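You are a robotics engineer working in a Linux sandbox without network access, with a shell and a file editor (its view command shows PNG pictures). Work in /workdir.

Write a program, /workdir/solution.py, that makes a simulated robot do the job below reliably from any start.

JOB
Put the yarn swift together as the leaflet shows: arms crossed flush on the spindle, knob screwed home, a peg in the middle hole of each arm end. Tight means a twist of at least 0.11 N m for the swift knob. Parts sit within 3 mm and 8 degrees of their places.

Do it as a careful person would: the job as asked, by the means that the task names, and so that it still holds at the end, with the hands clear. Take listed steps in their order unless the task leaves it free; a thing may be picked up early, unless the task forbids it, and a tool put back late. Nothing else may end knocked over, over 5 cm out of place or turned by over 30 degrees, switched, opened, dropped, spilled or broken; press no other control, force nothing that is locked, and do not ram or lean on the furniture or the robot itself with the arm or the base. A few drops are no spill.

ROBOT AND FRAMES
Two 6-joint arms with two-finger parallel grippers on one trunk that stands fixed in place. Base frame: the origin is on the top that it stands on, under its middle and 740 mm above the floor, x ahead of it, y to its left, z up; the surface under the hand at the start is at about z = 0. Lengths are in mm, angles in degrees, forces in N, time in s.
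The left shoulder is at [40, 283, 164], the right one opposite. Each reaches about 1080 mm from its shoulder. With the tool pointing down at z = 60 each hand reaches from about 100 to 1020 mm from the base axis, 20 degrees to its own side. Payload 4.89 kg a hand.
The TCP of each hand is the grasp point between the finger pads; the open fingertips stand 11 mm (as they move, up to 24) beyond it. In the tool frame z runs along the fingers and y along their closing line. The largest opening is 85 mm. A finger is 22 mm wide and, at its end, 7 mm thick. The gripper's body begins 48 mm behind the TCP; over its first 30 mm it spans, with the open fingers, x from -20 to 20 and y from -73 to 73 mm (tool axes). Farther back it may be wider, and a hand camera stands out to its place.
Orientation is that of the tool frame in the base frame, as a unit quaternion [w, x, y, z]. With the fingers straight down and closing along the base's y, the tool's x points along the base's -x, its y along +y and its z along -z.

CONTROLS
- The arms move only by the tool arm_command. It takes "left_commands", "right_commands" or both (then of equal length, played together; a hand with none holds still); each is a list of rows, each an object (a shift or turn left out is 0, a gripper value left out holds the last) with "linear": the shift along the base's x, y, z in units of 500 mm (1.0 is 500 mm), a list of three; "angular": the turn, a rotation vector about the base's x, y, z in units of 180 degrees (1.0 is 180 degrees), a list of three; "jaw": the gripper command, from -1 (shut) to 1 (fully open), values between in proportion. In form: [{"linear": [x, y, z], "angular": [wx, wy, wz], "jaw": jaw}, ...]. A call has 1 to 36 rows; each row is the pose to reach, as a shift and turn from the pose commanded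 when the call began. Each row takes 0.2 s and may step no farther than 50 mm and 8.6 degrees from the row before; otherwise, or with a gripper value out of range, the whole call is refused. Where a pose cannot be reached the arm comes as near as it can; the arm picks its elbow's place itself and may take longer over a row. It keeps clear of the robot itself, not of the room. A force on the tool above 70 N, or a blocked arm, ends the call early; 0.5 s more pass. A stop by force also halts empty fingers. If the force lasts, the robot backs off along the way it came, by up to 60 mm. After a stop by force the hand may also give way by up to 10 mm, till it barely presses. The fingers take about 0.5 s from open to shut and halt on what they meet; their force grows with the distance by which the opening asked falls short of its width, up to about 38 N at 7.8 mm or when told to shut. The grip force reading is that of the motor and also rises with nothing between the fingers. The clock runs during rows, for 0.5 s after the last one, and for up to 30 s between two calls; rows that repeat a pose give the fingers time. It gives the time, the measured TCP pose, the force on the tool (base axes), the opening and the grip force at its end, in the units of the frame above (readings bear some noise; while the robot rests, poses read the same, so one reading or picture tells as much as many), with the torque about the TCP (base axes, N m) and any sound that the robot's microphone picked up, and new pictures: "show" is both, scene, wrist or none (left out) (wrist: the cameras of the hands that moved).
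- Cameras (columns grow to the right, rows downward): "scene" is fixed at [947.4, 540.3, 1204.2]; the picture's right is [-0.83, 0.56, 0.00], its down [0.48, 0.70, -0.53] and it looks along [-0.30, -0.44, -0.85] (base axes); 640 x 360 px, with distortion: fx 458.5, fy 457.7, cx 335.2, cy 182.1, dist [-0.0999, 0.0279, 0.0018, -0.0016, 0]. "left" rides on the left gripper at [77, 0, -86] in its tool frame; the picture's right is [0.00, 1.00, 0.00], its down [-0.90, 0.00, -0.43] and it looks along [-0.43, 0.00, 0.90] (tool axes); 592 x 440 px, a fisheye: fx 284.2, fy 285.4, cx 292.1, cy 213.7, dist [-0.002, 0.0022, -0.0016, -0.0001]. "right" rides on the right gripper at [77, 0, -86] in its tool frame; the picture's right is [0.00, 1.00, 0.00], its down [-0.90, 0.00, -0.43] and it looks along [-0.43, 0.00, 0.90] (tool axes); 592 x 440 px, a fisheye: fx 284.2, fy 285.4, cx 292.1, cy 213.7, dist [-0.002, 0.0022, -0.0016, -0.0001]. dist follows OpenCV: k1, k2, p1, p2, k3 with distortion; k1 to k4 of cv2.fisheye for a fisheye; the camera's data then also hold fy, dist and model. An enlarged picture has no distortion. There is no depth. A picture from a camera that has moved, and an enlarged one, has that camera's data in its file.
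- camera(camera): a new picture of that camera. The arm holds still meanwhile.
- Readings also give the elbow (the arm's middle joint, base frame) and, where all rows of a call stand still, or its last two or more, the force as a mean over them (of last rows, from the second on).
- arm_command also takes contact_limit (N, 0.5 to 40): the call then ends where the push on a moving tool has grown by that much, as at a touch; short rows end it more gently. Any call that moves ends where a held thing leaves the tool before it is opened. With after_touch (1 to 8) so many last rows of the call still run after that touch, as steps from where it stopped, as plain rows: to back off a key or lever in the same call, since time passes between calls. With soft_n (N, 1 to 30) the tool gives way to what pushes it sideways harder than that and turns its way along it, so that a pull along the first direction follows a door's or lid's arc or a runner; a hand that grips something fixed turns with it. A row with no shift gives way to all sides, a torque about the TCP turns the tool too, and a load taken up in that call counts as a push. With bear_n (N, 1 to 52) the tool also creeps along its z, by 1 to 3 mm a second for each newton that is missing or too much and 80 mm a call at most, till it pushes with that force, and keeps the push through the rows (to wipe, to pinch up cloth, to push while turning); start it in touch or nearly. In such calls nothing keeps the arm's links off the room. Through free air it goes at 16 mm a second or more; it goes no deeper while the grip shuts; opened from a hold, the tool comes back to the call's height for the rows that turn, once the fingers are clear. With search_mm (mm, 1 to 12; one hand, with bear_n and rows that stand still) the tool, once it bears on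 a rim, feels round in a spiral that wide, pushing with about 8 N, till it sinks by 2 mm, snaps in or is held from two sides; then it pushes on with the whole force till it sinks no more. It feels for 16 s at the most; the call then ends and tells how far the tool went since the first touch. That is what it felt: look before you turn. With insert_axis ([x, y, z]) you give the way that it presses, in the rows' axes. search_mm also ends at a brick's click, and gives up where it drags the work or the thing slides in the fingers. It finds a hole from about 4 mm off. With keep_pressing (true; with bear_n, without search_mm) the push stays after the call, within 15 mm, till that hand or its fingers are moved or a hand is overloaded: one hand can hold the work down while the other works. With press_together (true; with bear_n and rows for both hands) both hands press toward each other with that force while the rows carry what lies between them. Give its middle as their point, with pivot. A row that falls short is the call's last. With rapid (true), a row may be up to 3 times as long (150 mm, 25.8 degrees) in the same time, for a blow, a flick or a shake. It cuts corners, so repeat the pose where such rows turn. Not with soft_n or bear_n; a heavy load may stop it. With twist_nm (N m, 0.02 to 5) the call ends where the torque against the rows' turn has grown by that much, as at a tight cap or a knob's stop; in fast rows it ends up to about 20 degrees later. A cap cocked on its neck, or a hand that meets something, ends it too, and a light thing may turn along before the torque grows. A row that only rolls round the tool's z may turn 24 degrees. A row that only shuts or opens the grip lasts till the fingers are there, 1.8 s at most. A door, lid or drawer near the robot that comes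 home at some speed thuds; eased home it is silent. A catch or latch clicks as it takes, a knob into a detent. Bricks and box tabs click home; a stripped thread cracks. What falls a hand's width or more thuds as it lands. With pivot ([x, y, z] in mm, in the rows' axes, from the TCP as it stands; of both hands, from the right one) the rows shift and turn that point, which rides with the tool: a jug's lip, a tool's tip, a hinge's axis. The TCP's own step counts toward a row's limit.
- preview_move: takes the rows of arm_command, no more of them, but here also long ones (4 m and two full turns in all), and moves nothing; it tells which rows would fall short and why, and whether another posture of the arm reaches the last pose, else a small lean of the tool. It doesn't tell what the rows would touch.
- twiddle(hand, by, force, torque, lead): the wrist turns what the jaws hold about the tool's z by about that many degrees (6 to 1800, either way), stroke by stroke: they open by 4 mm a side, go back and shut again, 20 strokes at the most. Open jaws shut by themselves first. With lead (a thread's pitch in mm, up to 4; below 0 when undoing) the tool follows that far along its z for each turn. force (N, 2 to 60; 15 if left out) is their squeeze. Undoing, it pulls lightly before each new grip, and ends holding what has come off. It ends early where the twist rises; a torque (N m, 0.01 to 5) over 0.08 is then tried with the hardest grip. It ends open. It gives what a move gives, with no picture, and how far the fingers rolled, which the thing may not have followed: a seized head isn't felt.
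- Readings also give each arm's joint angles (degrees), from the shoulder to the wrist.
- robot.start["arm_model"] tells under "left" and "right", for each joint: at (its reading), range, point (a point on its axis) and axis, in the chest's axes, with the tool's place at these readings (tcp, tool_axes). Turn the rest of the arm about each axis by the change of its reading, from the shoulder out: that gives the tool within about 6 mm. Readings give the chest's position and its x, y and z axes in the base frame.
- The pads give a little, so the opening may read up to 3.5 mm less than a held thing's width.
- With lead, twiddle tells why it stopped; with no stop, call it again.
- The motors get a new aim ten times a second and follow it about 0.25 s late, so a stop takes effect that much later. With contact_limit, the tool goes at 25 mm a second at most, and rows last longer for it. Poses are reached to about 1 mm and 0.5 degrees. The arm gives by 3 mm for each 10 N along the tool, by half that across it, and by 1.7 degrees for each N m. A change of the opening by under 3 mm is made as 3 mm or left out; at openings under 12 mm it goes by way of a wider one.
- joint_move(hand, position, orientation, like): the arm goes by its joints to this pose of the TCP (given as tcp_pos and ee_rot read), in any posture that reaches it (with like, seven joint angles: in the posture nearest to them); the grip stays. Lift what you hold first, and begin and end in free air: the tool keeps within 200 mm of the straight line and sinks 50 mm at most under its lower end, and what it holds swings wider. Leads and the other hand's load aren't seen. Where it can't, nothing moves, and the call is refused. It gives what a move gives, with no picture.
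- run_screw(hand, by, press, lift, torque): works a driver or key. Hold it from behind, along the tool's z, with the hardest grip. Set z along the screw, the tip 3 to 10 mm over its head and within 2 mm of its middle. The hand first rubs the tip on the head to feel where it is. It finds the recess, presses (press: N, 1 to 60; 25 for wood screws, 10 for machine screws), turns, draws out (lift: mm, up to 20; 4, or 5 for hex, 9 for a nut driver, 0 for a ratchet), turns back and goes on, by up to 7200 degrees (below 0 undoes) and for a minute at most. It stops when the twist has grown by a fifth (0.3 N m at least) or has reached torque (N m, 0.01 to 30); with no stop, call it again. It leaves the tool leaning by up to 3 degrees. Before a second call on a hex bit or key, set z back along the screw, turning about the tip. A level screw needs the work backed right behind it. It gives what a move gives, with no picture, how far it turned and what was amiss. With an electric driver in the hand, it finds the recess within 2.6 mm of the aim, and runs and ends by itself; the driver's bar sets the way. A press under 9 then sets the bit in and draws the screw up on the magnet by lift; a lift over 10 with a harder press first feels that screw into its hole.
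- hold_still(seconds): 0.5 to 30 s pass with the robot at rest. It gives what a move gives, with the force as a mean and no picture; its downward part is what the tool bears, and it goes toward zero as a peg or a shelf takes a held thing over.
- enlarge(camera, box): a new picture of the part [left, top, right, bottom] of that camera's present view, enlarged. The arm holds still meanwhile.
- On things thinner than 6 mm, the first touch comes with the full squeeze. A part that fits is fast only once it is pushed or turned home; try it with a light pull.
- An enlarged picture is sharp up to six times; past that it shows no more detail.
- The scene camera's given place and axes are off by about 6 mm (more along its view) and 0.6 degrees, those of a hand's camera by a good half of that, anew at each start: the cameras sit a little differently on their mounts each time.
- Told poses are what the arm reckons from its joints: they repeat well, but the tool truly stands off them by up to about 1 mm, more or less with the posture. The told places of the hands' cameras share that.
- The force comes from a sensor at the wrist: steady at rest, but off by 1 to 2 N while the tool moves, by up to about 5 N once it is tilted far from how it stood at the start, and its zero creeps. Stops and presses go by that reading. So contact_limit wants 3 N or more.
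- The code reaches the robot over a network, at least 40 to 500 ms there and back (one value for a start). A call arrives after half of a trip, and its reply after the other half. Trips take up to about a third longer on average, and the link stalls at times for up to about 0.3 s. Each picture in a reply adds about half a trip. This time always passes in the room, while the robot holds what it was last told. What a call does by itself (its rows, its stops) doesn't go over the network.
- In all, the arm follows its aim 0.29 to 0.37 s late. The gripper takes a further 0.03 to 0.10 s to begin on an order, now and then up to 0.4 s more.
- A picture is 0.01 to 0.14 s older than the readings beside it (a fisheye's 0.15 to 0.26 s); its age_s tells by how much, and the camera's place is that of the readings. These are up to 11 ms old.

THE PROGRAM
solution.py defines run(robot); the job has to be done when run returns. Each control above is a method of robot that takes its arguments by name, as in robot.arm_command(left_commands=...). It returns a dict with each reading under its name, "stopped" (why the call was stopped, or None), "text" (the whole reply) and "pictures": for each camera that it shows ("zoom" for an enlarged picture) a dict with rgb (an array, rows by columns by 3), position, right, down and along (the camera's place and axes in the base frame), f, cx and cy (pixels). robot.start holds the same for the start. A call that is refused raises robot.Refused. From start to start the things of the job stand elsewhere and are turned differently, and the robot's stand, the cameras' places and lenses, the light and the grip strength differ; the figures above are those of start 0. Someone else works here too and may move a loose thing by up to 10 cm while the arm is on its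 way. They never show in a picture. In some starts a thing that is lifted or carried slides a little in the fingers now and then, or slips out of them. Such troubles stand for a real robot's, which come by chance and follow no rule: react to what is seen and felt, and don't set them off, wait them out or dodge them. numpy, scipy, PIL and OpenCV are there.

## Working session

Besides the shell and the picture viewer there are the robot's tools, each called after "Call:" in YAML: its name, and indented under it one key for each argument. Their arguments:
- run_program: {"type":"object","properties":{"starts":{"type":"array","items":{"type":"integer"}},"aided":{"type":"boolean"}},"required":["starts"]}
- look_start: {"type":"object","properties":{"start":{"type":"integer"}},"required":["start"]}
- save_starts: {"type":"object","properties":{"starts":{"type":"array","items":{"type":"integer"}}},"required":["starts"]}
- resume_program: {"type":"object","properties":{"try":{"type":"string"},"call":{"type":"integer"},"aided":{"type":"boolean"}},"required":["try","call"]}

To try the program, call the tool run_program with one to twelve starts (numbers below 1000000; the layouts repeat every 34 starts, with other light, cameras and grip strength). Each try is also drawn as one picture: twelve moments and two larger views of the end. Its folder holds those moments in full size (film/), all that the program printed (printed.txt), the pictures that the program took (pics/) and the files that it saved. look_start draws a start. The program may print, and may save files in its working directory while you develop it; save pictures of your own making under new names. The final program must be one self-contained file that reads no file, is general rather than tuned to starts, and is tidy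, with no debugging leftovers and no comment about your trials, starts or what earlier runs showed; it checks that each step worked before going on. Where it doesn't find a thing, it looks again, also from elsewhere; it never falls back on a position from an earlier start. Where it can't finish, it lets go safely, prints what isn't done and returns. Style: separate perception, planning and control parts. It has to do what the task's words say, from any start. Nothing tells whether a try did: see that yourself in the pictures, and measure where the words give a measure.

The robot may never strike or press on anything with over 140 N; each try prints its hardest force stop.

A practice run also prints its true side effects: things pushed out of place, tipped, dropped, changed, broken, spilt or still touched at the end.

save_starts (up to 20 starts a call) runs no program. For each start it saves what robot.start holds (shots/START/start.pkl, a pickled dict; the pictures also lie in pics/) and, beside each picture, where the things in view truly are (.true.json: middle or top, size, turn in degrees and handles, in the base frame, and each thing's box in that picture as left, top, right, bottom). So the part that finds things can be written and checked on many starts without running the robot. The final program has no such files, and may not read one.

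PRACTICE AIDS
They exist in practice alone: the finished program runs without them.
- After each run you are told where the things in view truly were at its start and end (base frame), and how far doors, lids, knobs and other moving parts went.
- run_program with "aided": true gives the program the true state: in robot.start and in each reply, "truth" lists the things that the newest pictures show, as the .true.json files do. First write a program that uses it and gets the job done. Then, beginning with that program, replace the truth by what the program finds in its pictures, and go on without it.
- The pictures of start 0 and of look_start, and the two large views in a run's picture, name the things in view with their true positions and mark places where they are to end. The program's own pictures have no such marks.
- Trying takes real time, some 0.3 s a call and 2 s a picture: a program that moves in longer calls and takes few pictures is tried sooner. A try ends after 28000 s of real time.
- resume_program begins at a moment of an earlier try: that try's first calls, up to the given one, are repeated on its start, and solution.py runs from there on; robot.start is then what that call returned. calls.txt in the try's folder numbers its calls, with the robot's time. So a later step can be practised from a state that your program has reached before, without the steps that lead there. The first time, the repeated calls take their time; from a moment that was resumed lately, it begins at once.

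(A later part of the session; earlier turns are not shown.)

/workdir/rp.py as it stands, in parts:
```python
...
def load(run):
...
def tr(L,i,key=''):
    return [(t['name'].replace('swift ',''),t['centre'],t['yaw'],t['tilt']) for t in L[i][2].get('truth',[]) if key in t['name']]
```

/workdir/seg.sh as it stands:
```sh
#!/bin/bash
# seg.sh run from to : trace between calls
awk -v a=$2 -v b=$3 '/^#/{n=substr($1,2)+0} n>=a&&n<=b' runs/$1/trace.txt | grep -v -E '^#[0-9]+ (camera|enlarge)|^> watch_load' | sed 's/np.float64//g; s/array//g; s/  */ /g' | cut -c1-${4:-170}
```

View /workdir/tmp/a.png

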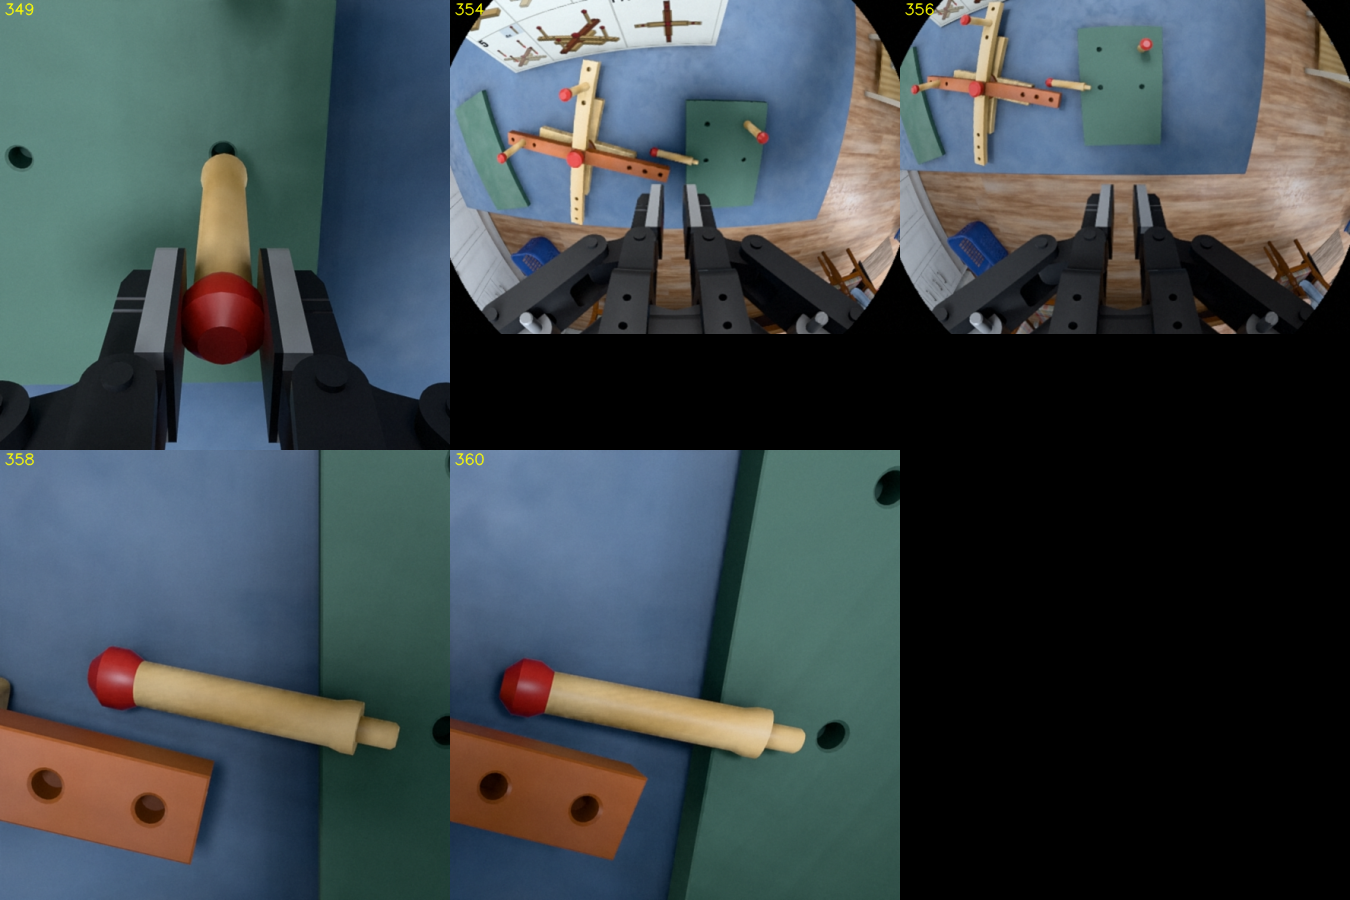

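```bash
cd /workdir; ./seg.sh 019_start9 74 81 200; ./seg.sh 019_start13 72 134 200 | grep -v -E 'standx|^#.*w85|^> (survey|pick|lift)' | head -60; python3 - <<'E'
from rp import *
L=load('019_start9'); M=load('019_start13')
print([(i,L[i][0]) for i in range(76,83)],[(i,M[i][0]) for i in range(127,145) if M[i][0]!='arm_command'])
for i in (75,76,101,126): print(i,tr(M,i,'dark'))
E
```

```text
 fit: dark armx1 [ 445.84 -477.48 27.49] h2.5 t[-0.7 0.1] o0.97 e0.86 n211
#75 t166.2 r n3 [477.0, -476.3, 45.3] j6=-28.5 F[0.29, -0.22, 0.38] T[0.01, 0.03, 0.02] w44.1 g0.0 
#76 t167.9 r n3 [477.0, -476.2, 45.3] j6=-28.5 F[0.3, -0.13, 0.92] T[0.07, 0.0, 0.04] w28.1 g41.0 
> lift 
#77 t170.2 r n7 [476.3, -476.0, 67.8] j6=-28.5 F[0.09, -0.68, -0.91] T[0.1, -0.03, 0.02] w28.1 g40.8 
> insert 
 fit: dark armx1 [ 445.3 -477.47 50.23] h2.5 t[-0.8 0.8] o0.96 e0.86 n174
 watch_load: [-30.96 0.13 -17.7 ] h-0.2 t[-0.2 0.6]
#79 t176.1 r n22 [524.9, -100.4, 107.3] j6=102.3 F[0.3, -0.08, -0.81] T[0.03, 0.01, 0.01] w28.1 g41.1 
 fit: standx2 [521.05 -70.49 0.04] h1.2 t[0. 0.] o0.56 e0.67 n455
> align 
 fit: dark armx1 [520.06 -70.37 89.5 ] h-81.2 t[-0.2 -0.3] o0.88 e0.95 n173
 watch_load: [-30.63 -0.34 -17.43] h0.1 t[-0.2 0.4]
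 fit: standx2 [520.77 -68.97 0.15] h0.4 t[ 0. -0.] o0.45 e0.80 n120
! align: the swift is no longer where it was
! insert: the swift is no longer where it was
! mount: the swift is no longer where it was
> free_hand 
> put_down 
 plan_rest: [ 516.7 -235.3 26.7] [([-0., -0., 0.]), (-30.0)]
#72 t165.1 r n3 [540.5, -409.2, 46.0] j6=-4.9 F[-0.2, -0.21, 0.2] T[-0.01, -0.08, 0.0] w28.1 g32.5 
#73 t167.6 r n7 [540.1, -408.3, 68.4] j6=-4.8 F[0.07, -0.24, -1.18] T[0.01, -0.03, 0.0] w28.1 g32.9 
> insert 
 fit: dark armx1 [ 509.55 -403.59 50.18] h-9.8 t[-0.9 0.6] o0.96 e0.89 n170
 watch_load: [-30.94 0.12 -18.17] h-0.5 t[0.3 0.6]
#75 t171.5 r n20 [526.3, -235.0, 98.1] j6=-19.6 F[-0.1, -0.5, -0.3] T[0.06, -0.05, -0.01] w0.0 g23.5 ['stopped in row 11 (right hand): the held thing left the tool; ']
! insert: the dark arm slipped out of the fingers
! mount: the dark arm slipped out of the fingers
> free_hand 
#76 t173.4 r n3 [526.2, -234.9, 98.0] j6=-19.7 F[-0.1, -0.56, -0.21] T[0.09, -0.04, -0.01] w10.8 g0.1 
#77 t176.1 r n8 [526.0, -234.7, 143.1] j6=-19.7 F[-0.05, -0.27, -0.33] T[0.02, 0.0, -0.01] w10.8 g0.0 
> mount dark arm
#78 t179.2 r n10 [559.9, -239.2, 359.4] j6=5.1 F[-0.47, -0.21, -0.14] T[0.06, -0.02, -0.02] w10.8 g0.0 
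#80 t182.8 r n9 [420.3, -130.6, 330.3] j6=22.3 F[-0.39, 0.14, -0.29] T[0.0, 0.01, 0.0] w10.8 g0.1 
 fit: dark armx1 [ 510.08 -344.13 26.85] h10.7 t[-0. 0.] o0.89 e0.59 n1027
 survey: stand [498 -95 0]; pale arm [498 -95 41]; dark arm [ 510 -344 27]; knob [612 331 14]; peg [519 228 6]; board [508 260 0]; board [ 514 -368 0]; leaflet [276 40 0]
#82 t189.1 r n10 [535.1, -289.2, 205.6] j6=-0.6 F[-0.04, -0.58, -0.09] T[0.05, -0.05, -0.01] w10.8 g0.1 
#84 t192.3 r n7 [534.3, -399.3, 204.7] j6=-13.6 F[-0.29, -0.7, -0.27] T[0.02, -0.01, 0.0] w10.8 g0.0 
 fit: dark armx1 [ 511.26 -343.13 26.71] h10.8 t[ 0.1 -0.3] o0.94 e0.57 n753
 best: dark arm [ 511.41 -343.13 26.85] h10.8 t[-171.3 52.9] o0.98 e0.91 n582
 plan_grasp: right [ 541.8 -337.5 45.6] [([ 1., -0., 0.]), (11.0)] direct False
#86 t200.9 r n7 [542.5, -337.8, 105.4] j6=-17.6 F[0.11, -0.09, -0.75] T[0.07, -0.04, -0.01] w43.9 g0.0 
 fit: dark armx1 [ 511.76 -342.95 26.96] h10.8 t[-149.2 99.3] o0.93 e0.83 n256
#88 t203.4 r n3 [540.9, -338.2, 94.5] j6=-17.8 F[-0.1, -0.44, -0.37] T[0.04, -0.05, 0.0] w43.9 g0.0 
#89 t207.0 r n12 [543.1, -337.3, 48.3] j6=-17.1 F[0.08, -0.55, -0.04] T[0.07, 0.0, 0.01] w43.9 g0.1 
 fit: dark armx1 [ 511.42 -343.18 27.07] h10.9 t[-146.1 103.8] o0.95 e0.80 n243
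#91 t209.5 r n3 [541.7, -337.6, 46.3] j6=-17.2 F[0.16, -0.63, 0.04] T[0.08, 0.05, 0.02] w43.9 g0.1 
#92 t211.4 r n3 [541.6, -337.5, 46.3] j6=-17.2 F[-0.05, -0.58, 0.4] T[0.1, -0.17, 0.01] w28.1 g33.2 
#93 t213.9 r n7 [541.5, -337.3, 67.6] j6=-17.2 F[-0.33, -0.34, -1.37] T[0.05, -0.08, -0.01] w28.1 g33.1 
 fit: dark armx1 [ 510.91 -343.1 48.76] h10.6 t[-103.3 -146.7] o0.96 e0.83 n198
 watch_load: [-31.3 -0.21 -18.56] h-0.1 t[ 24.4 -177.4]
> put_down 
 plan_rest: [ 452.2 -536.5 35.2] [([-63., -0., 0.]), (-0.0)]
#95 t219.9 r n16 [451.5, -536.5, 51.5] j6=-11.4 F[-0.77, -3.34, -1.13] T[0.14, -0.07, 0.08] w28.1 g33.2 
#96 t222.4 r n7 [452.2, -537.2, 38.3] j6=-11.6 F[-1.06, -3.17, -1.14] T[0.15, -0.1, 0.13] w28.1 g32.7 
#97 t224.2 r n3 [452.1, -537.3, 37.2] j6=-11.6 F[-0.86, -3.08, -1.1] T[0.15, -0.06, 0.09] w28.1 g32.7 
#98 t225.9 r n3 [452.4, -537.3, 35.9] j6=-11.6 F[-0.99, -3.45, -0.94] T[0.22, -0.07, 0.11] w28.1 g32.6 
#99 t227.6 r n3 [452.4, -537.3, 35.9] j6=-11.6 F[-0.99, -3.46, -0.89] T[0.19, -0.07, 0.1] w28.1 g32.9 
#100 t229.3 r n3 [452.4, -537.3, 34.7] j6=-11.6 F[-1.02, -3.61, -1.07] T[0.18, -0.08, 0.11] w28.1 g32.6 
#101 t231.3 r n3 [452.4, -537.5, 35.1] j6=-11.7 F[-0.97, -3.35, -0.18] T[0.14, -0.04, 0.09] w39.2 g0.0 
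#102 t234.4 r n10 [451.9, -496.7, 56.4] j6=1.3 F[-1.0, -3.54, -0.5] T[0.14, -0.07, 0.13] w39.2 g0.1 
> mount dark arm
#103 t238.5 r n15 [465.0, -234.9, 399.6] j6=7.1 F[-0.56, -0.23, 0.33] T[0.1, -0.04, -0.02] w39.2 g0.1 
#105 t242.1 r n9 [465.3, -50.1, 399.3] j6=28.3 F[-0.11, -0.13, -0.01] T[0.13, -0.03, 0.01] w39.2 g0.1 
 fit: dark armx1 [ 420.38 -568.8 8.02] h-0.9 t[0. 0.3] o0.86 e0.63 n1088
 survey: stand [498 -96 0]; pale arm [498 -96 41]; dark arm [ 420 -569 8]; knob [611 329 15]; peg [500 301 10]; peg [428 286 10]; peg [518 228 5]; peg [444 212 5]; board [509 261 0]; board [ 515 -358 
#107 t249.8 r n17 [445.7, -513.4, 205.2] j6=-33.5 F[-0.02, -1.01, -0.38] T[0.04, 0.01, 0.0] w39.2 g0.1 
#109 t252.9 r n7 [445.1, -624.4, 205.5] j6=-45.7 F[-0.27, -1.06, -0.47] T[0.08, -0.01, 0.0] w39.2 g0.0 
 fit: dark armx1 [ 421.52 -566.72 9.25] h-0.3 t[-0. -0.3] o0.83 e0.55 n750
 best: dark arm [ 421.27 -566.72 9.42] h-0.3 t[-140.4 111.7] o0.90 e0.92 n564
 plan_grasp: right [ 452.2 -567. 28.2] [([ 0., -0., 0.]), (-0.0)] direct False
#111 t263.8 r n8 [451.8, -567.4, 88.2] j6=-39.0 F[0.32, -0.56, -0.54] T[0.08, -0.02, 0.03] w44.3 g0.0 
 fit: dark armx1 [ 421.67 -566.73 9.51] h-0.3 t[-103.1 147. ] o0.93 e0.83 n256
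#113 t266.4 r n3 [451.6, -567.5, 76.0] j6=-39.1 F[-0.17, -0.53, -0.19] T[0.07, -0.06, 0.01] w44.3 g0.1 
#114 t269.7 r n11 [452.9, -566.6, 31.2] j6=-39.4 F[0.06, -0.31, -0.1] T[0.01, 0.03, 0.02] w44.3 g0.1 
 fit: dark armx1 [ 421.44 -566.72 9.4 ] h-0.4 t[-133.3 120.8] o0.95 e0.76 n244
#116 t272.2 r n3 [453.0, -567.0, 28.0] j6=-38.9 F[0.01, -0.62, -0.06] T[0.09, 0.01, 0.01] w44.3 g0.0 
#117 t274.2 r n3 [453.0, -567.0, 28.2] j6=-38.9 F[-0.27, -0.27, 0.78] T[0.04, -0.23, 0.06] w28.1 g33.2 
#118 t276.7 r n7 [452.1, -567.4, 49.8] j6=-39.1 F[-0.24, -0.43, -1.4] T[0.05, -0.06, 0.0] w28.1 g32.9 
 fit: dark armx1 [ 420.86 -567.26 31.08] h-0.5 t[-115.3 -138. ] o0.94 e0.72 n198
[(76, 'arm_command'), (77, 'arm_command'), (78, 'enlarge'), (79, 'arm_command'), (80, 'camera'), (81, 'enlarge'), (82, 'arm_command')] [(129, 'camera'), (131, 'camera'), (133, 'camera'), (135, 'camera'), (138, 'camera'), (140, 'camera'), (142, 'camera'), (144, 'camera')]
75 [('dark arm', [512.0, -343.0, 27.0], -169.0, 180)]
76 [('dark arm', [512.0, -343.0, 27.0], -169.0, 180)]
101 [('dark arm', [422.0, -567.0, 9.0], 180.0, 180)]
126 [('dark arm', [421.0, -582.0, 9.0], 179.0, 180)]
```

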